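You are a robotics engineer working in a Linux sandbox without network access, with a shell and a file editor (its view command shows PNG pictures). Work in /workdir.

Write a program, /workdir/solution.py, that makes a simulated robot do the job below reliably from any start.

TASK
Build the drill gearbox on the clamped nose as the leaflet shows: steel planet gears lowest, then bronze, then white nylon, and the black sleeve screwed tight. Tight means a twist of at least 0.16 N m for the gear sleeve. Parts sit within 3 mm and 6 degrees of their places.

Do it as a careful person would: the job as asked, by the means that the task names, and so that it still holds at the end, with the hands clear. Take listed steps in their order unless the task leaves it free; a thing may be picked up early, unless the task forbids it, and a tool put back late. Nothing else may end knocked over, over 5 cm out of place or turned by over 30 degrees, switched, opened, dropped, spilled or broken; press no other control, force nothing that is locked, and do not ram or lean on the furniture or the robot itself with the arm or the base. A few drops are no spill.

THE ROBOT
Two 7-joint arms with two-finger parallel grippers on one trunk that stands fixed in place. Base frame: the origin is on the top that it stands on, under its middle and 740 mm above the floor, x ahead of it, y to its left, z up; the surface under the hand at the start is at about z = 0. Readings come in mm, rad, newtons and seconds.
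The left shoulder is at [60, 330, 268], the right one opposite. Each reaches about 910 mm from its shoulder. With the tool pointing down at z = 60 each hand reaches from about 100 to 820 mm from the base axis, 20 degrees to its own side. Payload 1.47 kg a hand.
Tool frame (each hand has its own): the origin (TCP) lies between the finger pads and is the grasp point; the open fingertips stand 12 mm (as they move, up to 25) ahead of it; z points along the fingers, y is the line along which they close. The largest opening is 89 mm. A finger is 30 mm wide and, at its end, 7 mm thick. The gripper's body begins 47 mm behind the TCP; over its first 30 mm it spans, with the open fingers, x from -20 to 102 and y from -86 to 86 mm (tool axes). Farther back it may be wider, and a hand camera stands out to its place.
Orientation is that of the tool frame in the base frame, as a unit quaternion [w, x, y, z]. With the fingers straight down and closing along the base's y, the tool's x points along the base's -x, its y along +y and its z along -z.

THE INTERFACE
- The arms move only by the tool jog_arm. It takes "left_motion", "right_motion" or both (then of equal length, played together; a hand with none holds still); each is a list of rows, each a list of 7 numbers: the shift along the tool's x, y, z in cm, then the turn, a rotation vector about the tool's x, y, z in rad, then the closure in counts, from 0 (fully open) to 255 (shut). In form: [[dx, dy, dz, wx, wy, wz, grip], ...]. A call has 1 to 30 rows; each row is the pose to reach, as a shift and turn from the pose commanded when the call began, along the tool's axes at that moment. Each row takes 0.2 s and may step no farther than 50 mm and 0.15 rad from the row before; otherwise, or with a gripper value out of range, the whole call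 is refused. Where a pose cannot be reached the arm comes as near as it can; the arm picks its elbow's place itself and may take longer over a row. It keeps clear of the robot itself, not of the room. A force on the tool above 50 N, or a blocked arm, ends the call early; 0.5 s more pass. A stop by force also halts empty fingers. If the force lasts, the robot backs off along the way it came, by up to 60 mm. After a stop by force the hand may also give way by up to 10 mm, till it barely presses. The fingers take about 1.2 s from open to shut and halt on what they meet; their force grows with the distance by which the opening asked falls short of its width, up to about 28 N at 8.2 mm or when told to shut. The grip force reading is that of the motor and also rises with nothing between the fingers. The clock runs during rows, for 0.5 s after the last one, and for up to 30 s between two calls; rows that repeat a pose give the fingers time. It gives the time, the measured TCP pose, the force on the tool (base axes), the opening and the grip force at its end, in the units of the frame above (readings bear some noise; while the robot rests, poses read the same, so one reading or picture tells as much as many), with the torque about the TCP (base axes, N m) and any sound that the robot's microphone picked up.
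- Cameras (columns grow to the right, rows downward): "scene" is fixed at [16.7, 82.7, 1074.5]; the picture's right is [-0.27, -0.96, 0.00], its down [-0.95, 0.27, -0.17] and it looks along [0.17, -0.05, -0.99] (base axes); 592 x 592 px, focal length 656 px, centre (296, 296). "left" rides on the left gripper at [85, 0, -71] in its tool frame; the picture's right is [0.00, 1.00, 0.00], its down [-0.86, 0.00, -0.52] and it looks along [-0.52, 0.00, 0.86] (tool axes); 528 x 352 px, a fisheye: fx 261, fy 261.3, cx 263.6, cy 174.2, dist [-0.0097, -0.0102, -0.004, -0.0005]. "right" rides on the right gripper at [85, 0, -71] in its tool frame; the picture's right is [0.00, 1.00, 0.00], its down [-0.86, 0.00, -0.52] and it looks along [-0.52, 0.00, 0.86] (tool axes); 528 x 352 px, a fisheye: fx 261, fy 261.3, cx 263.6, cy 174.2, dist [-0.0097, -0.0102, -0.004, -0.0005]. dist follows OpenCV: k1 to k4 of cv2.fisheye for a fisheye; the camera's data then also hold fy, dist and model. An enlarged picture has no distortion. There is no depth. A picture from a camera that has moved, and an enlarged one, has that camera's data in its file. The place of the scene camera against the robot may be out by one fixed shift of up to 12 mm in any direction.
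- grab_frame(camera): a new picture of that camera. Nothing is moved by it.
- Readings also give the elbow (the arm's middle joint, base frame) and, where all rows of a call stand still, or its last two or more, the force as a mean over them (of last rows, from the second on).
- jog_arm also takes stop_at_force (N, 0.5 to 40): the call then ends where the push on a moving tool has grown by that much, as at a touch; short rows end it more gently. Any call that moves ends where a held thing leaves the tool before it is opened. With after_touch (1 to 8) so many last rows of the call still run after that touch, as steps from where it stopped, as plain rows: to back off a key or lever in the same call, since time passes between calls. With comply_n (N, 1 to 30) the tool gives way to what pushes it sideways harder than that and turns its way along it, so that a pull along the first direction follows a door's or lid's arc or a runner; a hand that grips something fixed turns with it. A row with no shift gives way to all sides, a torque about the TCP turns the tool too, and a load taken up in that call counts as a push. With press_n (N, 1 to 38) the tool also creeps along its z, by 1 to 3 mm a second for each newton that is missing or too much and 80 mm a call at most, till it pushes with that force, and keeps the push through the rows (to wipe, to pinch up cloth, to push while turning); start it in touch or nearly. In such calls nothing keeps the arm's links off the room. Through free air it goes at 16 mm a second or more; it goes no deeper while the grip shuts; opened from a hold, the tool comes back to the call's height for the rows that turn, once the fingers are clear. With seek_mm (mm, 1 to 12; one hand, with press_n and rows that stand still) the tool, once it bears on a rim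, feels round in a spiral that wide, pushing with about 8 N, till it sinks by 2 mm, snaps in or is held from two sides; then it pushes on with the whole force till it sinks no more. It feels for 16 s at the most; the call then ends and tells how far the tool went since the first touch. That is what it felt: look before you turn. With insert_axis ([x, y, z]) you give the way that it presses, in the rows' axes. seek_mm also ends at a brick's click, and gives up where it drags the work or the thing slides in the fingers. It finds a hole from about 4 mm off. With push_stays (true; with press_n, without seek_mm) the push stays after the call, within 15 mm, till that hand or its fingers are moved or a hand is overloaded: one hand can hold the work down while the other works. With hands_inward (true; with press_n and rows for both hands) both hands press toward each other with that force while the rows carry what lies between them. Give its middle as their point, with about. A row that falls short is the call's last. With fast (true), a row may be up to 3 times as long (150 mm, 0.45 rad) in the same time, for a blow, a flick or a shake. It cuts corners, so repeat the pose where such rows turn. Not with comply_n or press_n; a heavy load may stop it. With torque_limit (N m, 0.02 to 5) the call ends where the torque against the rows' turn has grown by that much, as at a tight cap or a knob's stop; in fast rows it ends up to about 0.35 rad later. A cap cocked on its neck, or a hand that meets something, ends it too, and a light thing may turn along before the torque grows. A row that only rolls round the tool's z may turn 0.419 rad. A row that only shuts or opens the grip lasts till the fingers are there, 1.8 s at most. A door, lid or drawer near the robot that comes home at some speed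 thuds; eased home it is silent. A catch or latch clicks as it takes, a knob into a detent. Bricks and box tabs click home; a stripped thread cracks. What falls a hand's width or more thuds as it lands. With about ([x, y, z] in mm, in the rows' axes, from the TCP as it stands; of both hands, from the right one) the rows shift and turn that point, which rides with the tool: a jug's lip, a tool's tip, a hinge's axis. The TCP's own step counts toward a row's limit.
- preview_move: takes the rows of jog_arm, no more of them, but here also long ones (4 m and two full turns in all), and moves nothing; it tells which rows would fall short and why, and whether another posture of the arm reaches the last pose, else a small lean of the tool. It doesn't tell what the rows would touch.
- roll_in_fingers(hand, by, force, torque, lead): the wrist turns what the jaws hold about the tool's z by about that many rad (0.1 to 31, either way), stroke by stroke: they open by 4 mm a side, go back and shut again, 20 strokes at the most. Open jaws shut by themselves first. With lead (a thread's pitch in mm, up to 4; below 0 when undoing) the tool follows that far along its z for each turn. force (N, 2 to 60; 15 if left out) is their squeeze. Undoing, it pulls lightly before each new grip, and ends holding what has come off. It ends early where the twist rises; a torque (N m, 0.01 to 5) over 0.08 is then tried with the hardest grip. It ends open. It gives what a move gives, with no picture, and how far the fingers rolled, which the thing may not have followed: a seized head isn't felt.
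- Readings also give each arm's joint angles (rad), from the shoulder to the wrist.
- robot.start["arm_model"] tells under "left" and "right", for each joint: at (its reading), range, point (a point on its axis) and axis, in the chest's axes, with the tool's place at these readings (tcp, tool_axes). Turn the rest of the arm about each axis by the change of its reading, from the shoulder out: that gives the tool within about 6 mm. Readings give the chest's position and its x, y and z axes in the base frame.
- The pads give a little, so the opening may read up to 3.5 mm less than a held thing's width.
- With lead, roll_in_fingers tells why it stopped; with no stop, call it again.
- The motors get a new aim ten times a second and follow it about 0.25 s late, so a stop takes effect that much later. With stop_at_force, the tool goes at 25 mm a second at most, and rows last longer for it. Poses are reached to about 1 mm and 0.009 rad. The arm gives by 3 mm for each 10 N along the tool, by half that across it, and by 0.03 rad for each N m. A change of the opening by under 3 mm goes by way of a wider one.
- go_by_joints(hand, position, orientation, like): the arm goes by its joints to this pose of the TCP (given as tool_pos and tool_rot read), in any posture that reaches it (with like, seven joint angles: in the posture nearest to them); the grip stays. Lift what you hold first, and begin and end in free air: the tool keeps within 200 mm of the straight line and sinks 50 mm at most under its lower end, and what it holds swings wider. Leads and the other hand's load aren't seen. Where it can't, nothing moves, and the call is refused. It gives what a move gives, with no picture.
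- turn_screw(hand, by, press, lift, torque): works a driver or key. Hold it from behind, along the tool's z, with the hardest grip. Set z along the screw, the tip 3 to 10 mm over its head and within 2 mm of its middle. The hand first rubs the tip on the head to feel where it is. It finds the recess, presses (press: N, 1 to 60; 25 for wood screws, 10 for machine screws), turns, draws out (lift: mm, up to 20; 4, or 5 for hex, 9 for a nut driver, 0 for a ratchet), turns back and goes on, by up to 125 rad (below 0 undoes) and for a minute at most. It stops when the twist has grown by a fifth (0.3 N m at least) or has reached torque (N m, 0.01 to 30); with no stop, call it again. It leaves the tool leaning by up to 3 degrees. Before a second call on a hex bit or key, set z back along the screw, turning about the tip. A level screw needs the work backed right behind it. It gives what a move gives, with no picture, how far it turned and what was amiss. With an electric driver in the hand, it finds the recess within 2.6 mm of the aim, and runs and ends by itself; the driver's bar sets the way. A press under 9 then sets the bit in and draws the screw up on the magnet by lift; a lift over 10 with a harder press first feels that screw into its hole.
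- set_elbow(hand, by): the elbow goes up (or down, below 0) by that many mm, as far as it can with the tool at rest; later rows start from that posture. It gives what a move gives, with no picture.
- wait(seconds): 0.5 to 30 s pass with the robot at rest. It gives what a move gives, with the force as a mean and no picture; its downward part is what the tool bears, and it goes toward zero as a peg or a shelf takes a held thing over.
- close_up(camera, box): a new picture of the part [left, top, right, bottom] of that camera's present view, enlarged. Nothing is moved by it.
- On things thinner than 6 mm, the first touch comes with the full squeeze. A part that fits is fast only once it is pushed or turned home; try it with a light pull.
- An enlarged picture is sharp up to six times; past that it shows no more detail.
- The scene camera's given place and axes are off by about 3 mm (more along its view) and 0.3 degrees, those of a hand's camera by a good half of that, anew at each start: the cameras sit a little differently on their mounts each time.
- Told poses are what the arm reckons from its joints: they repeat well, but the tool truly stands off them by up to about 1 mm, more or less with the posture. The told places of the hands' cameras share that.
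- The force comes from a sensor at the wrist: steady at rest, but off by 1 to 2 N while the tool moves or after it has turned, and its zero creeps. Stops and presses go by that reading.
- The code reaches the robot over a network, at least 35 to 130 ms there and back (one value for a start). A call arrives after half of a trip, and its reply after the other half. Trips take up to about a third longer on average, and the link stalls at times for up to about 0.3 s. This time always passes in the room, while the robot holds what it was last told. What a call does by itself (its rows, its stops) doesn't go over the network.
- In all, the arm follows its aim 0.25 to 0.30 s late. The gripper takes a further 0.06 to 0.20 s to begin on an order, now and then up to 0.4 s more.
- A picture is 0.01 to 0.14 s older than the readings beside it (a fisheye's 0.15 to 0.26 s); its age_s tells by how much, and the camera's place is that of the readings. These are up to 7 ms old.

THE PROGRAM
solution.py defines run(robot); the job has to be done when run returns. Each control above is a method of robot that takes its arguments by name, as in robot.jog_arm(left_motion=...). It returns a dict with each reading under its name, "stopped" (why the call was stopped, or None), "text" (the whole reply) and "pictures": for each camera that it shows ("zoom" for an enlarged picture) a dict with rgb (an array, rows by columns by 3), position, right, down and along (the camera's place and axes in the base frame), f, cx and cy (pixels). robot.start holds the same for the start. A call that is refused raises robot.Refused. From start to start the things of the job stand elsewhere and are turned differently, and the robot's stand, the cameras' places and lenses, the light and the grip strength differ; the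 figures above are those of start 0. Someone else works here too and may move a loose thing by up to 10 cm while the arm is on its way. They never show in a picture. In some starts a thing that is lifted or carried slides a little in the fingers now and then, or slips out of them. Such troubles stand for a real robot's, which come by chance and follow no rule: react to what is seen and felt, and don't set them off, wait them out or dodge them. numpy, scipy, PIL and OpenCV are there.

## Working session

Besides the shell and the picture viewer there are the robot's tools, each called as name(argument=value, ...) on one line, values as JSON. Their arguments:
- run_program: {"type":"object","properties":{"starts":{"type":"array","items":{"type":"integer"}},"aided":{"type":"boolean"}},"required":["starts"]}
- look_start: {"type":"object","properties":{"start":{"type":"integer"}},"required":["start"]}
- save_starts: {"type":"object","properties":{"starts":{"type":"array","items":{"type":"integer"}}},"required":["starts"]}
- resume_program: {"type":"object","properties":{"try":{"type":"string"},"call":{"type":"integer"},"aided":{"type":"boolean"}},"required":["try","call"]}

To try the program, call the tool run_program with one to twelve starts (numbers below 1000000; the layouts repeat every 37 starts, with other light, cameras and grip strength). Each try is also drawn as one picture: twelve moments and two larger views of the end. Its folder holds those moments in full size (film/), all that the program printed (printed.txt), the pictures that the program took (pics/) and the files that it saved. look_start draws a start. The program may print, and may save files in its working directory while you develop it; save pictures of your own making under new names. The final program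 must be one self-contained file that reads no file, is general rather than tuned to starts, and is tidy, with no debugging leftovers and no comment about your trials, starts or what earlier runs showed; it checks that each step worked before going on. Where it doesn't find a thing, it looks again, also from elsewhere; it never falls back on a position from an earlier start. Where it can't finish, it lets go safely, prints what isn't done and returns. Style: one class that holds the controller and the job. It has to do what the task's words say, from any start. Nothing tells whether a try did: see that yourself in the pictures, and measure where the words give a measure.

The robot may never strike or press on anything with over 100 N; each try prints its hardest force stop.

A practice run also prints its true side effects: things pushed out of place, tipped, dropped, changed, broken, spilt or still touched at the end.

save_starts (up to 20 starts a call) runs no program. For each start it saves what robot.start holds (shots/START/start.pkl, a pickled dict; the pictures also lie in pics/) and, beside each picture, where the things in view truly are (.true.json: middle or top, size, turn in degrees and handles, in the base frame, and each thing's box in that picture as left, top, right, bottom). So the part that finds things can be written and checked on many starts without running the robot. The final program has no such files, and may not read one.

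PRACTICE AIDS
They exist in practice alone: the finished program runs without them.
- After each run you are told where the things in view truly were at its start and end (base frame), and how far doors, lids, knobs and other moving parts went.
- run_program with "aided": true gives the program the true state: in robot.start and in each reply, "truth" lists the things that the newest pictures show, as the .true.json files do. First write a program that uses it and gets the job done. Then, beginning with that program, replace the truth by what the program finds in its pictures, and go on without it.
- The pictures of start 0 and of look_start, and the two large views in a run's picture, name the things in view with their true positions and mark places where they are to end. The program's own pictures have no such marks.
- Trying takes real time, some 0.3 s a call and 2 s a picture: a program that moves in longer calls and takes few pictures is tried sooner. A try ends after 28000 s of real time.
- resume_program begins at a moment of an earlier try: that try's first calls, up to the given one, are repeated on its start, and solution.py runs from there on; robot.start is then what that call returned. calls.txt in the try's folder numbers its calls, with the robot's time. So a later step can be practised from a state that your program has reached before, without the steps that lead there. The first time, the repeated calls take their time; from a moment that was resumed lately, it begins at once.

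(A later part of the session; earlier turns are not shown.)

run_program(starts=[41,42,43,47,48,49,50,52,53,55,56,57])

```text
start 41: the simulator could not run this start; take another

start 42: the program did not end by itself; ended at 146 s after 92 calls; force stops 0; side effects: none; picture: runs/036_start42/film.png
truly, at the start (base frame, mm): output spindle middle [160.0, 36.0, 27.0], turned -37.0 degrees; steel planet gear middle [177.0, 105.0, 5.0], turned -65.0 degrees; steel planet gear middle [212.0, 77.0, 5.0], turned 51.0 degrees; steel planet gear middle [109.0, 37.0, 5.0], turned -170.0 degrees; planet carrier middle [387.0, -280.0, 23.0], turned -158.0 degrees; bronze planet gear middle [124.0, -84.0, 5.0], turned -77.0 degrees; bronze planet gear middle [265.0, 104.0, 5.0], turned -45.0 degrees; bronze planet gear middle [291.0, -20.0, 5.0], turned 141.0 degrees; planet carrier middle [111.0, -65.0, 11.0], turned -149.0 degrees; nylon planet gear middle [304.0, 277.0, 5.0], turned -38.0 degrees; nylon planet gear middle [320.0, -89.0, 5.0], turned -177.0 degrees; nylon planet gear middle [289.0, 166.0, 5.0], turned 161.0 degrees; ring gear middle [191.0, 196.0, 22.0], turned 147.0 degrees; thrust washer middle [295.0, -193.0, 27.0], turned 80.0 degrees; drill motor middle [344.0, -22.0, 38.0], turned 0.0 degrees; gear sleeve middle [28.0, 112.0, 29.0], turned -7.0 degrees
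truly, at the end (base frame, mm): output spindle middle [160.0, 36.0, 27.0], turned -37.0 degrees; steel planet gear middle [177.0, 105.0, 5.0], turned -65.0 degrees; steel planet gear middle [212.0, 77.0, 5.0], turned 51.0 degrees; steel planet gear middle [109.0, 37.0, 5.0], turned -170.0 degrees; planet carrier middle [387.0, -280.0, 23.0], turned -158.0 degrees; bronze planet gear middle [124.0, -84.0, 5.0], turned -77.0 degrees; bronze planet gear middle [265.0, 104.0, 5.0], turned -45.0 degrees; bronze planet gear middle [291.0, -20.0, 5.0], turned 141.0 degrees; planet carrier middle [111.0, -65.0, 11.0], turned -149.0 degrees; nylon planet gear middle [304.0, 277.0, 5.0], turned -38.0 degrees; nylon planet gear middle [320.0, -89.0, 5.0], turned -177.0 degrees; nylon planet gear middle [289.0, 166.0, 5.0], turned 161.0 degrees; ring gear middle [191.0, 196.0, 22.0], turned 147.0 degrees; thrust washer middle [295.0, -193.0, 27.0], turned 80.0 degrees; drill motor middle [344.0, -22.0, 38.0], turned 0.0 degrees; gear sleeve middle [28.0, 112.0, 29.0], turned -7.0 degrees

start 43: the simulator could not run this start; take another

start 47: the program ran to its end; ended at 674 s after 282 calls; force stops 0; side effects: none; picture: runs/036_start47/film.png
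truly, at the start (base frame, mm): output spindle middle [238.0, 1.0, 14.0], turned -73.0 degrees; steel planet gear middle [315.0, 16.0, 5.0], turned 56.0 degrees; steel planet gear middle [89.0, 243.0, 5.0], turned 2.0 degrees; steel planet gear middle [307.0, 139.0, 5.0], turned -91.0 degrees; planet carrier middle [124.0, 86.0, 11.0], turned -24.0 degrees; bronze planet gear middle [115.0, 187.0, 5.0], turned -141.0 degrees; bronze planet gear middle [260.0, 177.0, 5.0], turned -109.0 degrees; bronze planet gear middle [213.0, 171.0, 5.0], turned -36.0 degrees; planet carrier middle [389.0, 63.0, 11.0], turned -179.0 degrees; nylon planet gear middle [270.0, 9.0, 5.0], turned -14.0 degrees; nylon planet gear middle [235.0, 283.0, 5.0], turned 123.0 degrees; nylon planet gear middle [293.0, 252.0, 5.0], turned -48.0 degrees; ring gear middle [395.0, 183.0, 22.0], turned -126.0 degrees; thrust washer middle [277.0, -75.0, 27.0], turned 89.0 degrees; drill motor middle [105.0, -151.0, 38.0], turned -92.0 degrees; gear sleeve middle [319.0, 323.0, 29.0], turned -23.0 degrees
truly, at the end (base frame, mm): output spindle middle [220.0, 80.0, 49.0], turned -136.0 degrees; steel planet gear middle [217.0, 93.0, 72.0], turned 137.0 degrees; steel planet gear middle [89.0, 243.0, 5.0], turned 2.0 degrees; steel planet gear middle [210.0, 70.0, 72.0], turned 70.0 degrees; planet carrier middle [124.0, 86.0, 11.0], turned -24.0 degrees; bronze planet gear middle [329.0, 80.0, 5.0], turned -170.0 degrees; bronze planet gear middle [260.0, 177.0, 5.0], turned -109.0 degrees; bronze planet gear middle [213.0, 171.0, 5.0], turned -36.0 degrees; planet carrier middle [389.0, 63.0, 11.0], turned -179.0 degrees; nylon planet gear middle [270.0, 9.0, 5.0], turned -14.0 degrees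; nylon planet gear middle [235.0, 283.0, 5.0], turned 123.0 degrees; nylon planet gear middle [293.0, 252.0, 5.0], turned -48.0 degrees; ring gear middle [395.0, 183.0, 22.0], turned -126.0 degrees; thrust washer middle [277.0, -75.0, 27.0], turned 89.0 degrees; drill motor middle [105.0, -151.0, 38.0], turned -92.0 degrees; gear sleeve middle [319.0, 323.0, 29.0], turned -23.0 degrees
Trying again: the hand was stopped on its way (stopped in row 1 (right hand): the held thing left the tool; the commanded pose is now the measured one).
Trying again: there is no free way for the hand.
Trying again: the hand was stopped on its way (stopped in row 1 (left hand): the held thing left the tool; the commanded pose is now the measured one).
Trying again: the gear can't be reached.
Trying again: the gear can't be reached.
Trying again: the gear can't be reached.
Trying again: the gear can't be reached.
Trying again: the gear can't be reached.
Trying again: the gear can't be reached.
Trying again: the gear can't be reached.
Trying again: the gear can't be reached.
Trying again: the gear can't be reached.
Not done (too many tries failed): steel gear, carrier, bronze gear, bronze gear, bronze gear, carrier, nylon gear, nylon gear, nylon gear, ring, washer, motor, sleeve, tightening the sleeve.

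start 48: the program ran to its end; ended at 1449 s after 672 calls; force stops 0; side effects: none; picture: runs/036_start48/film.png
truly, at the start (base frame, mm): output spindle middle [168.0, -100.0, 27.0], turned 49.0 degrees; steel planet gear middle [126.0, 16.0, 5.0], turned -43.0 degrees; steel planet gear middle [67.0, -124.0, 5.0], turned 175.0 degrees; steel planet gear middle [302.0, 201.0, 5.0], turned 58.0 degrees; planet carrier middle [315.0, -408.0, 11.0], turned -9.0 degrees; bronze planet gear middle [241.0, -215.0, 5.0], turned 146.0 degrees; bronze planet gear middle [328.0, -143.0, 5.0], turned -174.0 degrees; bronze planet gear middle [204.0, -197.0, 5.0], turned 125.0 degrees; planet carrier middle [414.0, -186.0, 11.0], turned 102.0 degrees; nylon planet gear middle [195.0, 18.0, 5.0], turned 119.0 degrees; nylon planet gear middle [337.0, 202.0, 5.0], turned -99.0 degrees; nylon planet gear middle [198.0, 159.0, 5.0], turned 42.0 degrees; ring gear middle [321.0, 66.0, 22.0], turned 89.0 degrees; thrust washer middle [292.0, -280.0, 27.0], turned 87.0 degrees; drill motor middle [146.0, -181.0, 38.0], turned 75.0 degrees; gear sleeve middle [118.0, 191.0, 29.0], turned -81.0 degrees
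truly, at the end (base frame, mm): output spindle middle [220.0, -120.0, 49.0], turned 62.0 degrees; steel planet gear middle [227.0, -131.0, 71.0], turned -73.0 degrees; steel planet gear middle [226.0, -108.0, 71.0], turned 58.0 degrees; steel planet gear middle [207.0, -120.0, 71.0], turned 29.0 degrees; planet carrier middle [221.0, -119.0, 78.0], turned 87.0 degrees; bronze planet gear middle [221.0, -106.0, 84.0], turned 82.0 degrees; bronze planet gear middle [232.0, -126.0, 84.0], turned 47.0 degrees; bronze planet gear middle [209.0, -125.0, 84.0], turned 121.0 degrees; planet carrier middle [220.0, -119.0, 91.0], turned 163.0 degrees; nylon planet gear middle [223.0, -132.0, 97.0], turned -131.0 degrees; nylon planet gear middle [229.0, -110.0, 97.0], turned 142.0 degrees; nylon planet gear middle [207.0, -115.0, 97.0], turned -2.0 degrees; ring gear middle [220.0, -119.0, 84.0], turned 40.0 degrees; thrust washer middle [220.0, -119.0, 104.0], turned 105.0 degrees; drill motor middle [220.0, -119.0, 132.0], turned 106.0 degrees; gear sleeve middle [220.0, -120.0, 83.0], turned -91.0 degrees
Trying again: the carrier slipped out.
Trying again: the ring slipped out.
Trying again: the hand was stopped on its way (stopped in row 1 (left hand): the held thing left the tool; the commanded pose is now the measured one).
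The gearbox is built and its sleeve is tight.

start 49: the program ran to its end; ended at 4371 s after 3192 calls; force stops 0; side effects: none; picture: runs/036_start49/film.png
truly, at the start (base frame, mm): output spindle middle [156.0, -52.0, 27.0], turned -130.0 degrees; steel planet gear middle [379.0, 141.0, 5.0], turned -76.0 degrees; steel planet gear middle [309.0, 272.0, 5.0], turned -146.0 degrees; steel planet gear middle [194.0, 99.0, 5.0], turned -41.0 degrees; planet carrier middle [122.0, 52.0, 11.0], turned 169.0 degrees; bronze planet gear middle [274.0, 70.0, 5.0], turned 153.0 degrees; bronze planet gear middle [273.0, 118.0, 5.0], turned 44.0 degrees; bronze planet gear middle [320.0, 168.0, 5.0], turned 166.0 degrees; planet carrier middle [116.0, -175.0, 11.0], turned 22.0 degrees; nylon planet gear middle [282.0, 211.0, 5.0], turned 113.0 degrees; nylon planet gear middle [66.0, 103.0, 5.0], turned -143.0 degrees; nylon planet gear middle [406.0, -111.0, 5.0], turned -144.0 degrees; ring gear middle [341.0, -25.0, 22.0], turned 168.0 degrees; thrust washer middle [310.0, -187.0, 27.0], turned 82.0 degrees; drill motor middle [400.0, -278.0, 50.0], turned 116.0 degrees; gear sleeve middle [34.0, 200.0, 29.0], turned 46.0 degrees
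truly, at the end (base frame, mm): output spindle middle [220.0, -20.0, 49.0], turned -141.0 degrees; steel planet gear middle [218.0, -6.0, 71.0], turned -21.0 degrees; steel planet gear middle [232.0, -25.0, 71.0], turned -155.0 degrees; steel planet gear middle [210.0, -28.0, 71.0], turned 168.0 degrees; planet carrier middle [221.0, -20.0, 91.0], turned 151.0 degrees; bronze planet gear middle [208.0, -12.0, 84.0], turned 91.0 degrees; bronze planet gear middle [231.0, -13.0, 84.0], turned 160.0 degrees; bronze planet gear middle [219.0, -32.0, 84.0], turned -85.0 degrees; nylon planet gear middle [232.0, -13.0, 97.0], turned -21.0 degrees; nylon planet gear middle [221.0, -33.0, 97.0], turned -162.0 degrees; nylon planet gear middle [209.0, -13.0, 97.0], turned 68.0 degrees; ring gear middle [220.0, -19.0, 84.0], turned 179.0 degrees; thrust washer middle [221.0, -18.0, 104.0], turned 127.0 degrees; drill motor middle [399.0, -277.0, 50.0], turned 116.0 degrees; gear sleeve middle [34.0, 200.0, 29.0], turned 46.0 degrees; thumb nut middle [200.0, -596.0, 139.0], turned -90.0 degrees
Trying again: the carrier isn't where it was.
Trying again: the hand was stopped on its way (stopped in row 1 (right hand): the held thing left the tool; the commanded pose is now the measured one).
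Trying again: the washer can't be reached.
Trying again: no washer is to be found.
Trying again: no washer is to be found.
Trying again: no washer is to be found.
Trying again: no washer is to be found.
Trying again: no washer is to be found.
Trying again: no washer is to be found.
Trying again: no washer is to be found.
Trying again: no washer is to be found.
Trying again: no washer is to be found.
Trying again: no washer is to be found.
Not done (too many tries failed): washer, motor, sleeve, tightening the sleeve.
The hands aren't clear: there is no free way for the hand.

start 50: the simulator could not run this start; take another

start 52: the program ran to its end; ended at 1289 s after 637 calls; force stops 0; side effects: none; picture: runs/036_start52/film.png
truly, at the start (base frame, mm): output spindle middle [111.0, -22.0, 27.0], turned 123.0 degrees; steel planet gear middle [125.0, 220.0, 5.0], turned 156.0 degrees; steel planet gear middle [173.0, 478.0, 5.0], turned 177.0 degrees; steel planet gear middle [195.0, 279.0, 5.0], turned -96.0 degrees; planet carrier middle [396.0, 69.0, 11.0], turned -170.0 degrees; bronze planet gear middle [267.0, 453.0, 5.0], turned 1.0 degrees; bronze planet gear middle [82.0, 207.0, 5.0], turned 138.0 degrees; bronze planet gear middle [412.0, 233.0, 5.0], turned 127.0 degrees; planet carrier middle [259.0, -98.0, 11.0], turned -26.0 degrees; nylon planet gear middle [71.0, 144.0, 5.0], turned -24.0 degrees; nylon planet gear middle [317.0, 139.0, 5.0], turned -170.0 degrees; nylon planet gear middle [342.0, 528.0, 5.0], turned -4.0 degrees; ring gear middle [310.0, 218.0, 22.0], turned -102.0 degrees; thrust washer middle [263.0, 46.0, 27.0], turned 90.0 degrees; drill motor middle [137.0, 143.0, 22.0],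 turned -13.0 degrees; gear sleeve middle [280.0, 364.0, 29.0], turned -168.0 degrees
truly, at the end (base frame, mm): output spindle middle [220.0, 180.0, 49.0], turned 152.0 degrees; steel planet gear middle [231.0, 187.0, 71.0], turned 79.0 degrees; steel planet gear middle [208.0, 186.0, 71.0], turned 103.0 degrees; steel planet gear middle [220.0, 167.0, 71.0], turned -37.0 degrees; planet carrier middle [222.0, 177.0, 91.0], turned 89.0 degrees; bronze planet gear middle [235.0, 179.0, 84.0], turned 73.0 degrees; bronze planet gear middle [215.0, 190.0, 84.0], turned 161.0 degrees; bronze planet gear middle [215.0, 167.0, 84.0], turned -144.0 degrees; planet carrier middle [221.0, 179.0, 78.0], turned 0.0 degrees; nylon planet gear middle [71.0, 144.0, 5.0], turned -24.0 degrees; nylon planet gear middle [211.0, 171.0, 97.0], turned -47.0 degrees; nylon planet gear middle [223.0, 191.0, 97.0], turned -20.0 degrees; ring gear middle [310.0, 218.0, 22.0], turned -102.0 degrees; thrust washer middle [263.0, 46.0, 27.0], turned 90.0 degrees; drill motor middle [137.0, 143.0, 22.0], turned -13.0 degrees; gear sleeve middle [280.0, 364.0, 29.0], turned -168.0 degrees
Trying again: there is no free way for the hand.
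Trying again: there is no free way for the hand.
Trying again: there is no free way for the hand.
Trying again: there is no free way for the hand.
Trying again: there is no free way for the hand.
Trying again: there is no free way for the hand.
Trying again: there is no free way for the hand.
Trying again: there is no free way for the hand.
Trying again: there is no free way for the hand.
Trying again: there is no free way for the hand.
Trying again: there is no free way for the hand.
Trying again: there is no free way for the hand.
Trying again: there is no free way for the hand.
Trying again: there is no free way for the hand.
Trying again: there is no free way for the hand.
Trying again: there is no free way for the hand.
Trying again: there is no free way for the hand.
Trying again: there is no free way for the hand.
Trying again: there is no free way for the hand.
Trying again: there is no free way for the hand.
Not done (too many tries failed): nylon gear, ring, washer, motor, sleeve, tightening the sleeve.

start 53: the program ran to its end; ended at 2717 s after 1859 calls; force stops 0; side effects: none; picture: runs/036_start53/film.png
truly, at the start (base frame, mm): output spindle middle [378.0, -107.0, 13.0], turned 159.0 degrees; steel planet gear middle [124.0, 164.0, 5.0], turned -79.0 degrees; steel planet gear middle [157.0, 144.0, 5.0], turned -147.0 degrees; steel planet gear middle [258.0, 80.0, 5.0], turned -170.0 degrees; planet carrier middle [330.0, -27.0, 11.0], turned 75.0 degrees; bronze planet gear middle [40.0, -93.0, 5.0], turned 89.0 degrees; bronze planet gear middle [139.0, 29.0, 5.0], turned 49.0 degrees; bronze planet gear middle [421.0, 50.0, 5.0], turned 164.0 degrees; planet carrier middle [261.0, -92.0, 11.0], turned -177.0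 degrees; nylon planet gear middle [146.0, -54.0, 5.0], turned -61.0 degrees; nylon planet gear middle [58.0, -46.0, 5.0], turned -13.0 degrees; nylon planet gear middle [205.0, 208.0, 5.0], turned 28.0 degrees; ring gear middle [363.0, 159.0, 22.0], turned 68.0 degrees; thrust washer middle [300.0, -170.0, 27.0], turned 93.0 degrees; drill motor middle [117.0, -186.0, 38.0], turned 97.0 degrees; gear sleeve middle [381.0, 261.0, 29.0], turned -83.0 degrees
truly, at the end (base frame, mm): output spindle middle [220.0, -20.0, 49.0], turned 5.0 degrees; steel planet gear middle [212.0, -9.0, 72.0], turned -65.0 degrees; steel planet gear middle [157.0, 144.0, 5.0], turned -147.0 degrees; steel planet gear middle [233.0, -18.0, 72.0], turned 138.0 degrees; planet carrier middle [330.0, -27.0, 11.0], turned 75.0 degrees; bronze planet gear middle [40.0, -93.0, 5.0], turned 89.0 degrees; bronze planet gear middle [139.0, 29.0, 5.0], turned 49.0 degrees; bronze planet gear middle [421.0, 50.0, 5.0], turned 164.0 degrees; planet carrier middle [261.0, -92.0, 11.0], turned -177.0 degrees; nylon planet gear middle [146.0, -54.0, 5.0], turned -61.0 degrees; nylon planet gear middle [58.0, -46.0, 5.0], turned -13.0 degrees; nylon planet gear middle [205.0, 208.0, 5.0], turned 28.0 degrees; ring gear middle [363.0, 159.0, 22.0], turned 68.0 degrees; thrust washer middle [300.0, -170.0, 27.0], turned 93.0 degrees; drill motor middle [117.0, -186.0, 38.0], turned 97.0 degrees; gear sleeve middle [381.0, 261.0, 29.0], turned -83.0 degrees
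Trying again: there is no free way for the hand.
Trying again: there is no free way for the hand.
Trying again: there is no free way for the hand.
Trying again: there is no free way for the hand.
Trying again: there is no free way for the hand.
Trying again: there is no free way for the hand.
Trying again: there is no free way for the hand.
Trying again: there is no free way for the hand.
Trying again: there is no free way for the hand.
Trying again: there is no free way for the hand.
Trying again: there is no free way for the hand.
Trying again: there is no free way for the hand.
Trying again: there is no free way for the hand.
Not done (too many tries failed): steel gear, carrier, bronze gear, bronze gear, bronze gear, carrier, nylon gear, nylon gear, nylon gear, ring, washer, motor, sleeve, tightening the sleeve.
The hands aren't clear: there is no free way for the hand.

start 55: the simulator could not run this start; take another

start 56: the simulator could not run this start; take another

start 57: the simulator could not run this start; take another
```

```bash
cd /workdir; wc -l src/*.py; ls runs | tail -20
```

```text
  117 src/1_geometry.py
  170 src/2_shapes.py
  118 src/3_arm.py
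  272 src/4_vision.py
   22 src/5_constants.py
  274 src/6_controller.py
  344 src/7_planner.py
  255 src/8_survey.py
  208 src/9_job.py
 1780 total
034_start49
034_start50
034_start52
034_start53
034_start55
034_start56
034_start57
035_start55
036_start41
036_start42
036_start43
036_start47
036_start48
036_start49
036_start50
036_start52
036_start53
036_start55
036_start56
036_start57
```

```bash
cd /workdir; cat src/1_geometry.py src/2_shapes.py src/3_arm.py src/5_constants.py
```

```text
"""Builds the drill gearbox on the clamped nose.

The hand cameras survey the bench, and every part is found by matching the edges of its shape.
Each part is then gripped, measured in the fingers, lowered onto its place under a force guard
and checked there. Lengths are in mm, angles in rad; a pose is a 4 x 4 matrix in the base frame.
"""
import re
from functools import lru_cache, partial
from itertools import product
from types import SimpleNamespace

import cv2
import numpy as np
from scipy import ndimage
from scipy.linalg import block_diag
from scipy.optimize import linear_sum_assignment
from scipy.sparse.csgraph import dijkstra
from scipy.spatial.distance import cdist
from scipy.spatial.transform import Rotation

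X, Y, Z = np.eye(3)
HANDS = ("left", "right")
Setback = RuntimeError


# ---------------------------------------------------------------- poses

def frame(position=(0, 0, 0), turn=(0, 0, 0)):
    """The pose (or poses) with this position and this rotation vector."""
    position, turn = np.broadcast_arrays(np.asarray(position, float), np.asarray(turn, float))
    pose = np.zeros(position.shape[:-1] + (4, 4))
    rotation = Rotation.from_rotvec(turn.reshape(-1, 3).copy()).as_matrix()
    pose[..., :3, :3] = rotation.reshape(pose[..., :3, :3].shape)
    pose[..., :3, 3] = position
    pose[..., 3, 3] = 1
    return pose


def spin(axis, angle):
    """The pose (or poses) turned by an angle about an axis through the origin."""
    return frame(turn=np.multiply.outer(angle, axis))


def inverse(pose):
    return np.linalg.inv(pose)


def apply(pose, points):
    """Points given in the frame of one pose, in the base frame."""
    return points @ pose[:3, :3].T + pose[:3, 3]


def turn_of(pose):
    """The rotation vector of a pose (or poses)."""
    return Rotation.from_matrix(pose[..., :3, :3]).as_rotvec()


def moved(pose, shift, turn=(0, 0, 0), about=None):
    """A pose shifted along the base axes and turned about a point, by default its own origin."""
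    about = pose[:3, 3] if about is None else about
    return frame(about + shift, turn) @ frame(-about) @ pose


def length(vectors):
    return np.linalg.norm(vectors, axis=-1)


def unit(vectors):
    return vectors / np.maximum(length(vectors), 1e-9)[..., None]


def wrap(angle):
    return (angle + np.pi) % (2 * np.pi) - np.pi


def tilt_of(pose):
    """The angle between a pose's z axis and the vertical."""
    return np.arccos(np.clip(pose[..., 2, 2], -1, 1))


def leaning(pose, other):
    """The shortest turn that takes one pose's z axis to another's."""
    hinge = np.cross(pose[:3, 2], other[:3, 2])
    return unit(hinge) * np.arctan2(length(hinge), pose[:3, 2] @ other[:3, 2])


def alike(pose, other, shift, turn):
    """Whether two poses differ by less than a shift and a turn."""
    change = inverse(pose) @ other
    return length(change[:3, 3]) < shift and length(turn_of(change)) < turn


def lowest(poses, points):
    """The height of the lowest of some points that ride on a pose (or on each of some poses)."""
    return (poses[..., 2, :3] @ points.T).min(-1) + poses[..., 2, 3]


def among(thing, things):
    return any(thing is other for other in things)


def compass(count):
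    """Evenly spaced angles round the circle."""
    return np.arange(count) * 2 * np.pi / count


def on_circle(radius, angle):
    return np.stack([radius * np.cos(angle), radius * np.sin(angle), 0 * angle], -1)


def between(start, end, step=40, swing=0.13):
    """Poses on the straight way from one pose to another, without the first."""
    shift, turn = end[:3, 3] - start[:3, 3], turn_of(end @ inverse(start))
    count = int(max(length(shift) / step, length(turn) / swing)) + 1
    return [moved(start, shift * k / count, turn * k / count) for k in range(1, count + 1)]


# ---------------------------------------------------------------- shapes

def tube(radius, bottom, top, hole=0.0, at=(0, 0), edges="tbs", teeth=0):
    """An upright cylinder. Its edges that show: t(op), b(ottom), s(ides), r(ibs), and T and B of its hole."""
    wall = rim = on_circle(radius, compass(48))
    if teeth:
        angle = (compass(teeth)[:, None] + 2 * np.pi / teeth * np.array([-0.372, -0.155, 0.155, 0.372])).ravel()
        wall, rim = on_circle(radius - 0.8, angle), on_circle(radius - np.tile([1.6, 0, 0, 1.6], teeth), angle)
    rims = [rim, on_circle(hole, compass(48))] if hole else [rim]
    return SimpleNamespace(row=[*at[:2], (bottom + top) / 2, radius, radius, (top - bottom) / 2, radius, hole or -1e3],
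                           wall=wall + [*at[:2], 0], rims=[rim + [*at[:2], 0] for rim in rims], bottom=bottom, top=top, edges=edges)


def brick(xs, ys, zs, edges="tbs"):
    """A box between these limits."""
    limits = np.sort([xs, ys, zs], axis=1)
    rim = np.array([[xs[i], ys[j], 0.0] for i, j in ((0, 0), (1, 0), (1, 1), (0, 1))])
    return SimpleNamespace(row=[*limits.mean(1), *np.ptp(limits, axis=1) / 2, 1e3, -1e3],
                           wall=rim, rims=[rim], bottom=limits[2, 0], top=limits[2, 1], edges=edges)


def trace(rim, spacing):
    """Evenly spaced points along a closed polygon, and its direction at each."""
    sides = np.roll(rim, -1, 0) - rim
    ends = np.cumsum(length(sides))
    count = max(6, int(ends[-1] / spacing))
    along = (np.arange(count) + 0.5) * ends[-1] / count
    side = np.searchsorted(ends, along)
    direction = unit(sides)[side]
    return rim[side] + sides[side] - direction * (ends[side] - along)[:, None], direction


def skin(solids, spacing):
    """Points on the walls of solids."""
    points = []
    for solid in solids:
        rim = trace(solid.wall, spacing)[0]
        rim = np.vstack([rim, solid.wall]) if len(solid.wall) == 4 else rim
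        levels = np.linspace(solid.bottom, solid.top, int((solid.top - solid.bottom) / spacing) + 2)
        points += [rim + Z * level for level in levels]
    return np.vstack(points)


def make_shape(solids, folds=0, rough=None, low=False, **facts):
    """A shape that looks the same so many times in a turn (0: it is round); rough is its look from afar.
    Parts may stand on one that is low."""
    points = skin(solids, 6)
    middle = Z * (points[:, 2].min() + points[:, 2].max()) / 2
    return SimpleNamespace(solids=solids, rows=np.array([solid.row for solid in solids]), skin=points,
                           folds=folds, rough=rough, low=low, traced={}, middle=middle, size=length(points - middle).max(), **facts)


def distance(shape, pose, points):
    """How far points are from a shape at least; below 0 inside it."""
    rows = shape.rows
    local = apply(inverse(pose), points)[..., None, :] - rows[:, :3]
    beyond = np.abs(local) - rows[:, 3:6]
    box = length(np.maximum(beyond, 0)) + np.minimum(beyond.max(-1), 0)
    radial = length(local[..., :2])
    return np.maximum(box, np.maximum(radial - rows[:, 6], rows[:, 7] - radial)).min(-1)


def hidden(shape, pose, points, eye, slack):
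    """Which points the shape, shrunk by slack, hides from an eye; the eye's own housing doesn't count."""
    rows, into = shape.rows, inverse(pose)
    start = apply(into, points)
    ray = (apply(into, eye) - start)[:, None] + 1e-9
    start = start[:, None] - rows[:, :3]
    half = np.maximum(rows[:, 3:6] - slack, 0.01) * np.sign(ray)
    enter = np.maximum(((-half - start) / ray).max(-1), 0)
    leave = np.minimum(((half - start) / ray).min(-1), 1 - 40 / length(ray))
    start, ray = start[..., :2], ray[..., :2]
    nearest = np.clip(-(start * ray).sum(-1) / (ray * ray).sum(-1), enter, leave)
    closest, first, last = (length(start + ray * t[..., None]) for t in (nearest, enter, leave))
    walled = (closest < rows[:, 6] - slack) & (np.maximum(first, last) > rows[:, 7] + slack)
    return ((enter < leave) & walled).any(-1)


def plate(bottom, top):
    """A planet carrier's plate with its three pins."""
    solids = [tube(19.17, bottom, top - 0.65), tube(18.25, top - 0.65, top, edges="")]
    for place in PINS:
        solids += [tube(2.5, top, top + 7.5, at=place, edges="ts"), tube(1.2, top + 7.5, top + 8.95, at=place, edges="t")]
    return solids


def plate_top(shape):
    """The level on which the gears of a spindle or a carrier lie."""
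    return shape.solids[2].top


def part(solids, width, hold, bite, entry, enough, dip=0.0, **facts):
    """A part, upright on its underside. The fingers close on it to width, at the level hold, with their
    tips bite beyond that, and dip more unless they touch down first. It meets its mate entry above
    its seat, and may be let go enough above it."""
    return make_shape(solids, width=width, hold=hold, bite=bite, entry=entry, enough=enough, dip=dip, **facts)


PINS = on_circle(13.27, compass(3))
SHAPES = {
    "gear": part([tube(7.96, 0, 9, hole=2.7, teeth=18, edges="tT")], 14, 6.8, 3.6, 8.6, 5.5, folds=18, low=True,
                 rough=make_shape([tube(7.2, 0, 9, hole=2.7, edges="tbsTB")])),
    "carrier": part([tube(6, 0, 9.6, edges="b"), *plate(9.6, 12.9)], 38, 11.3, 4, 9, 5.5, folds=3,
                    rough=make_shape([tube(6, 0, 9.6, edges="b"), tube(19, 9.6, 12.6)])),
    "spindle": part([tube(6, 0, 40, edges="bs"), *plate(40, 44.4)], 38, 42, 6, 40, 32, folds=3,
                    rough=make_shape([tube(6, 0, 40, edges="bs"), tube(19, 40, 44.1)])),
    "ring": part([tube(24.65, 0, 41.2, hole=20.5, edges="bsB"), tube(24.6, 41.2, 43, hole=22.95, edges="tT")], 49, 33, 10, 40, 3),
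    "washer": part([tube(22, 0, 1.2, hole=8, edges="tT")], 44, 0.6, -2, 2, 7.5, dip=5.4),
    "motor": part([tube(6, 0, 10, edges=""), tube(24.6, 10, 13, edges="bs"), tube(23.5, 13, 14, edges="t"),
                   tube(18.75, 14, 28, edges="bs"), tube(19, 28, 56.2), tube(18.75, 56.2, 69.8, edges="ts"),
                   tube(16.65, 69.8, 71.6, edges="t"), tube(6.6, 71.6, 74.3, edges="t"),
                   tube(14, 71.6, 76, hole=12, edges="")], 38, 50, 11, 10, 2),
    "sleeve": part([tube(28.8, 0, 55, hole=25, edges="bsB"), tube(28.5, 55, 57.8, hole=19.4, edges="tT")], 57.5, 54, 4, 118, 12),
    "nose": make_shape([tube(23.9, 59.8, 62, hole=8.28, edges="tT"), tube(24.9, 51.4, 59.8, hole=6.17, edges="T"),
                        tube(28.35, 46, 51.4), tube(24.2, 13, 36, edges="s"), tube(17, 0, 46, edges="")]),
    "clamp": make_shape([brick((-34, 34), (-34, 34), (0, 12.5)), brick((-12, 12), (-58, 58), (0, 3.5), edges="t"),
                         *(tube(4.8, 3.5, 7, at=(0, y), edges="t") for y in (-46, 46)), tube(24, 12.5, 36, edges=""),
                         brick((-30, -24), (-6, 6), (20, 33), edges=""), tube(25, 36, 62, edges="")], folds=2, low=True),
    "block": make_shape([brick((-109, 109), (-109, 29), (0, 12)), tube(13, 12, 25.3, edges=""),
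                         tube(6, 25.3, 29.5, edges=""), tube(13, 12, 55, hole=7, at=(-80, 0), edges="tsT"),
                         tube(13, 12, 24, hole=7, at=(-80, -80), edges="tT"), tube(13, 12, 24, hole=7, at=(0, -80), edges="tT"),
                         tube(16, 12, 24.5, hole=7.3, at=(80, -40), edges="tT")], folds=1, low=True),
    "tray": make_shape([brick((-90, 90), (-55, 55), (0, 28))]),
    "leaflet": make_shape([brick((-3, 200), (-216, 216), (0, 330))]),
}
WASHER_HOLE = make_shape([tube(22, 0, 1.2, hole=8, edges="T")], entry=2)
GEAR_ON_EDGE = make_shape([tube(7.96, 0, 9, hole=2.7, teeth=18, edges="tbrTB")], folds=18, rough=make_shape(
    [tube(7.4, 0, 9, hole=2.7, edges="tbs"), *(tube(0.2, 1, 8, at=at, edges="s") for at in on_circle(7.5, compass(12)))]))
CARRIER_ON_PINS = make_shape([tube(4.4, 0, 0.6, edges="b"), tube(6.6, 0.6, 9, teeth=15, edges="b"), tube(19.17, 9.6, 12.25)],
                             folds=15, rough=make_shape([tube(5.8, 0, 9.6, edges="b"), tube(19, 9.6, 12.6)]))
TRUNK = make_shape([tube(53, 0, 45, edges=""), brick((-36, 36), (-36, 36), (45, 90)), brick((-110, 73), (-27, 27), (82, 108)),
                    tube(38, 82, 112, at=(-75, 0))])
FAR_SIDE = 650
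POLE = np.linspace([-5, 0, 100], [-135, 0, 700], 30)
ARM_FOOT = make_shape([tube(68, 0, 130), tube(78, 130, 330), brick((-100, -40), (-30, 30), (0, 60))])


def fingertip(width):
    """How far the fingertips stand ahead of the TCP at an opening."""
    return np.interp(width, [13, 25, 38, 44, 57, 68.8, 88.8], [25.4, 25.2, 24.3, 23.7, 21.7, 19, 12.3])


def closure(width):
    """The gripper's order for an opening."""
    return float(np.interp(width, [-0.8, 8.1, 18.9, 36.6, 54, 72.2, 88.8], [255, 230, 200, 150, 100, 50, 0]))


@lru_cache(maxsize=None)
def gripper(width):
    """The hand with its camera in the tool frame, at an opening in whole mm."""
    tip, pad = fingertip(width), width / 2
    knuckle = np.interp(width, [16, 38, 57, 89], [59, 68, 76, 86])
    fingers, body = [], []
    for side in (-1, 1):
        fingers += [brick((-15, 15), (side * pad, side * (pad + thick)), (tip - back - 12, tip - back))
                    for back, thick in ((0, 8.5), (12, 11), (24, 14))]
        body += [brick((-14, 14), (side * pad, side * (pad + 20)), (-50, tip - 36)),
                 brick((-8, 8), (side * pad, side * (pad + 18 + knuckle) / 2), (-60, tip - 48)),
                 brick((-8, 8), (side * 45, side * knuckle), (-80, tip - 58))]
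    body += [brick((-24, 24), (-52, 52), (-80, -47)), brick((-32, 32), (-52, 52), (-120, -80)),
             brick((-38, 38), (-50, 50), (-160, -120)), tube(42, -250, -160),
             brick((-56, -32), (-22, 22), (-120, -77)), brick((72, 103), (-15, 15), (-101, -62)),
             brick((36, 80), (-7, 7), (-126, -88))]
    shape = make_shape(fingers + body)
    shape.skin = np.vstack([skin(fingers, 4), skin(body, 12)])
    shape.corners = skin(fingers + body, 100)
    shape.coarse = np.vstack([skin(fingers, 13), skin(body, 30)])
    return shape


# ---------------------------------------------------------------- arm kinematics

ELBOW_UP = np.array([0, 0, 0, 2.2, 0, 0.8, 0])
ROWS_A_RAD = np.array([12, 12, 5, 11, 7, 9, 8])
JOINTS_FROM = np.array([-2.6, -1.7, -3, 0.6, -2.2, 0.25, -2.8])
JOINTS_TO = np.array([2.6, 1.9, 3, 3.1, 2.2, 2.7, 2.8])


def arm_model(start, hand):
    """An arm's joints in the base frame."""
    told = start["arm_model"][hand]
    chest = frame(start["chest position"], turn_of(np.transpose(start["chest axes"])))
    tool = frame(told["tcp"], turn_of(np.transpose(told["tool_axes"])))
    return SimpleNamespace(at=np.array(told["at"]), limits=np.array(told["range"]), tool=chest @ tool,
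                           points=apply(chest, np.array(told["point"])),
                           axes=unit(np.array(told["axis"]) @ chest[:3, :3].T))


def forward(arm, joints):
    """For rows of joint angles: the tool's poses, and the joints' places and axes."""
    pose, places, axes = np.tile(np.eye(4), (len(joints), 1, 1)), [], []
    for point, axis, angle in zip(arm.points, arm.axes, (joints - arm.at).T):
        places.append(pose[:, :3, :3] @ point + pose[:, :3, 3])
        axes.append(pose[:, :3, :3] @ axis)
        pose = pose @ frame(point, np.outer(angle, axis)) @ frame(-point)
    return pose @ arm.tool, np.stack(places, 1), np.stack(axes, 1)


def solve(arm, poses, seed=None):
    """Elbow-up joint angles for tool poses, and whether each lies well inside the joints' limits."""
    poses = np.reshape(poses, (-1, 4, 4))
    joints = np.zeros((len(poses), 7)) + (ELBOW_UP if seed is None else seed)
    if seed is None:
        wrist = poses[:, :3, 3] - 240 * poses[:, :3, 2] - arm.points[0]
        joints[:, 0] = arm.axes[0, 2] * np.arctan2(wrist[:, 1], wrist[:, 0])
        rest = inverse(forward(arm, joints)[0]) @ poses
        joints[:, 6] = np.arctan2(rest[:, 1, 0] - rest[:, 0, 1], rest[:, 0, 0] + rest[:, 1, 1])
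    for _ in range(14):
        tool, places, axes = forward(arm, joints)
        error = np.hstack([(poses - tool)[:, :3, 3] / 300, turn_of(poses @ inverse(tool))])
        if np.abs(error).max() < 1e-4:
            break
        slopes = np.concatenate([np.cross(axes, tool[:, None, :3, 3] - places) / 300, axes], -1)
        slopes[:, 2] = 0
        step = slopes @ np.linalg.solve(slopes.transpose(0, 2, 1) @ slopes + 1e-3 * np.eye(6), error[..., None])
        joints += step[..., 0] / np.maximum(1, np.abs(step).max(1) / 0.4)
    if seed is None:
        joints[:, 6] = wrap(joints[:, 6])
    inside = (joints > np.maximum(arm.limits[:, 0], JOINTS_FROM)) & (joints < np.minimum(arm.limits[:, 1], JOINTS_TO))
    return joints, (length(error) < 3e-3) & inside.all(1)


def limbs(arm, joints):
    """For rows of joint angles: the middles of balls that fill the arm from shoulder to wrist."""
    tool, places, axes = forward(arm, joints)
    shoulder = places[:, [1]] + axes[:, [1]] * np.array([[-40], [40]])
    chain = np.concatenate([shoulder, places[:, [1, 2, 3, 4, 6]], (tool[:, :3, 3] - 200 * tool[:, :3, 2])[:, None]], 1)
    share = np.linspace(0, 1, 6)[:, None]
    return (chain[:, :-1, None] + np.diff(chain, axis=1)[:, :, None] * share).reshape(len(joints), -1, 3)


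def glide(corners, step):
    """Rows of joint angles along straight lines through corners, about so many rows of a move apart."""
    return np.vstack([np.linspace(a, b, int(length((b - a) * ROWS_A_RAD) / step) + 2) for a, b in zip(corners, corners[1:])])


def stations(arm, ends, postures):
    """Joint angles through which a way between two poses may lead: round about both, and high up."""
    found = []
    for pose, posture in zip(ends, postures):
        ways = unit(np.vstack([Z, -pose[:3, 2], Z - pose[:3, 2], on_circle(1, compass(8)) + 0.1 * Z, on_circle(1, compass(8)) + 1.2 * Z]))
        shifts = np.vstack([ways * 45, ways * 110, ways[:3] * 180, ways[:3] * 260])
        joints, reached = solve(arm, frame(shifts) @ pose, posture)
        found.append(joints[reached])
    first, last = postures
    for share, (reach, height) in product((0, 0.5, 1), ((260, 60), (400, 60), (330, 180))):
        swing = (first + (last - first) * share)[0] * arm.axes[0, 2]
        aloft = solve(arm, frame(arm.points[0] + on_circle(reach, swing) + Z * height) @ spin(X, np.pi))[0][0]
        found.append([[*aloft[:6], roll] for roll in np.linspace(first[6], last[6], 3)])
    return np.vstack(found)


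def shortest_way(nodes, free):
    """The corners of the shortest way from the first of some rows of joint angles to the second, or None."""
    nodes = np.vstack([nodes[:2], nodes[2:][free(nodes[2:])]])
    costs = cdist(nodes * ROWS_A_RAD, nodes * ROWS_A_RAD) + 1
    for end in (0, 1):
        heading = unit((nodes - nodes[end]) * ROWS_A_RAD) / ROWS_A_RAD
        blocked = ~free(nodes[end] + heading * 0.5) | ~free(nodes[end] + heading * np.minimum(costs[:, [end]] - 1, 2))
        costs[end, blocked] = costs[blocked, end] = np.inf
    passed = set()
    for _ in range(400):
        before = dijkstra(costs, indices=1, return_predecessors=True)[1]
        if before[0] < 0:
            break
        way = [0]
        while way[-1] != 1:
            way.append(before[way[-1]])
        for edge in zip(way, way[1:]):
            if edge not in passed and not all(free(glide(nodes[list(edge)], step)).all() for step in (2.5, 0.4)):
                costs[edge] = costs[edge[::-1]] = np.inf
                break
            passed.add(edge)
        else:
            return nodes[way]
    return None


def parking(arm):
    """The tool's pose while an arm waits, out on its own side."""
    shoulder = arm.points[0]
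    return frame(shoulder + Z * 60) @ spin(Z, np.sign(shoulder[1]) * 0.95) @ frame(X * 390) @ spin(X, np.pi)


def other_than(hand):
    return HANDS[hand == "left"]


SHORT = "out of reach"
LET_GO = 6
LIFT = 10
MOST_LEAN = 1.1
SEEN = 0.4
MISSES = [(0, 0), (0, 0), (0, 0.9), (0, -0.9), (0.7, 0), (-0.7, 0), (0, 1.8), (0, -1.8)]
SEAT_LEVELS = {"spindle": 22.6, "ring": 62, "washer": 41.2, "motor": 33, "sleeve": 54, "gear": 0, "carrier": 0}
HOVER = {"spindle": 12, "gear": 13, "carrier": 25, "ring": 12, "washer": 25, "motor": 25, "sleeve": 12}


RESTS = {"gear": [(0, 1), (np.pi / 2, 15)], "carrier": [(0, 1), (0.56, 16), (0.3, 8), (np.pi, 1)],
         "spindle": [(0, 1), (1.26, 36), (np.pi, 1)], "motor": [(0, 1), (1.67, 36), (1.35, 36), (1, 36), (np.pi, 1)],
         "ring": [(0, 1), (np.pi, 1), (np.pi / 2, 36)], "sleeve": [(0, 1), (np.pi, 1), (np.pi / 2, 36)]}
COUNTS = {"motor": 1, "sleeve": 1, "ring": 1, "washer": 1, "spindle": 1, "carrier": 2, "gear": 9}
STEPS = [("spindle", None), *[("gear", "steel")] * 3, ("carrier", None), *[("gear", "bronze")] * 3, ("carrier", None),
         *[("gear", "nylon")] * 3, ("ring", None), ("washer", None), ("motor", None), ("sleeve", None)]
ABOVE_ALL = 240
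ABOVE_PARTS = 80
TIPS_UPRIGHT = {"gear": (0, 0.3, 0.55), "carrier": (0, 0.56, 1, 1.3)}
TIGHT = 0.3
THREAD = 5
```

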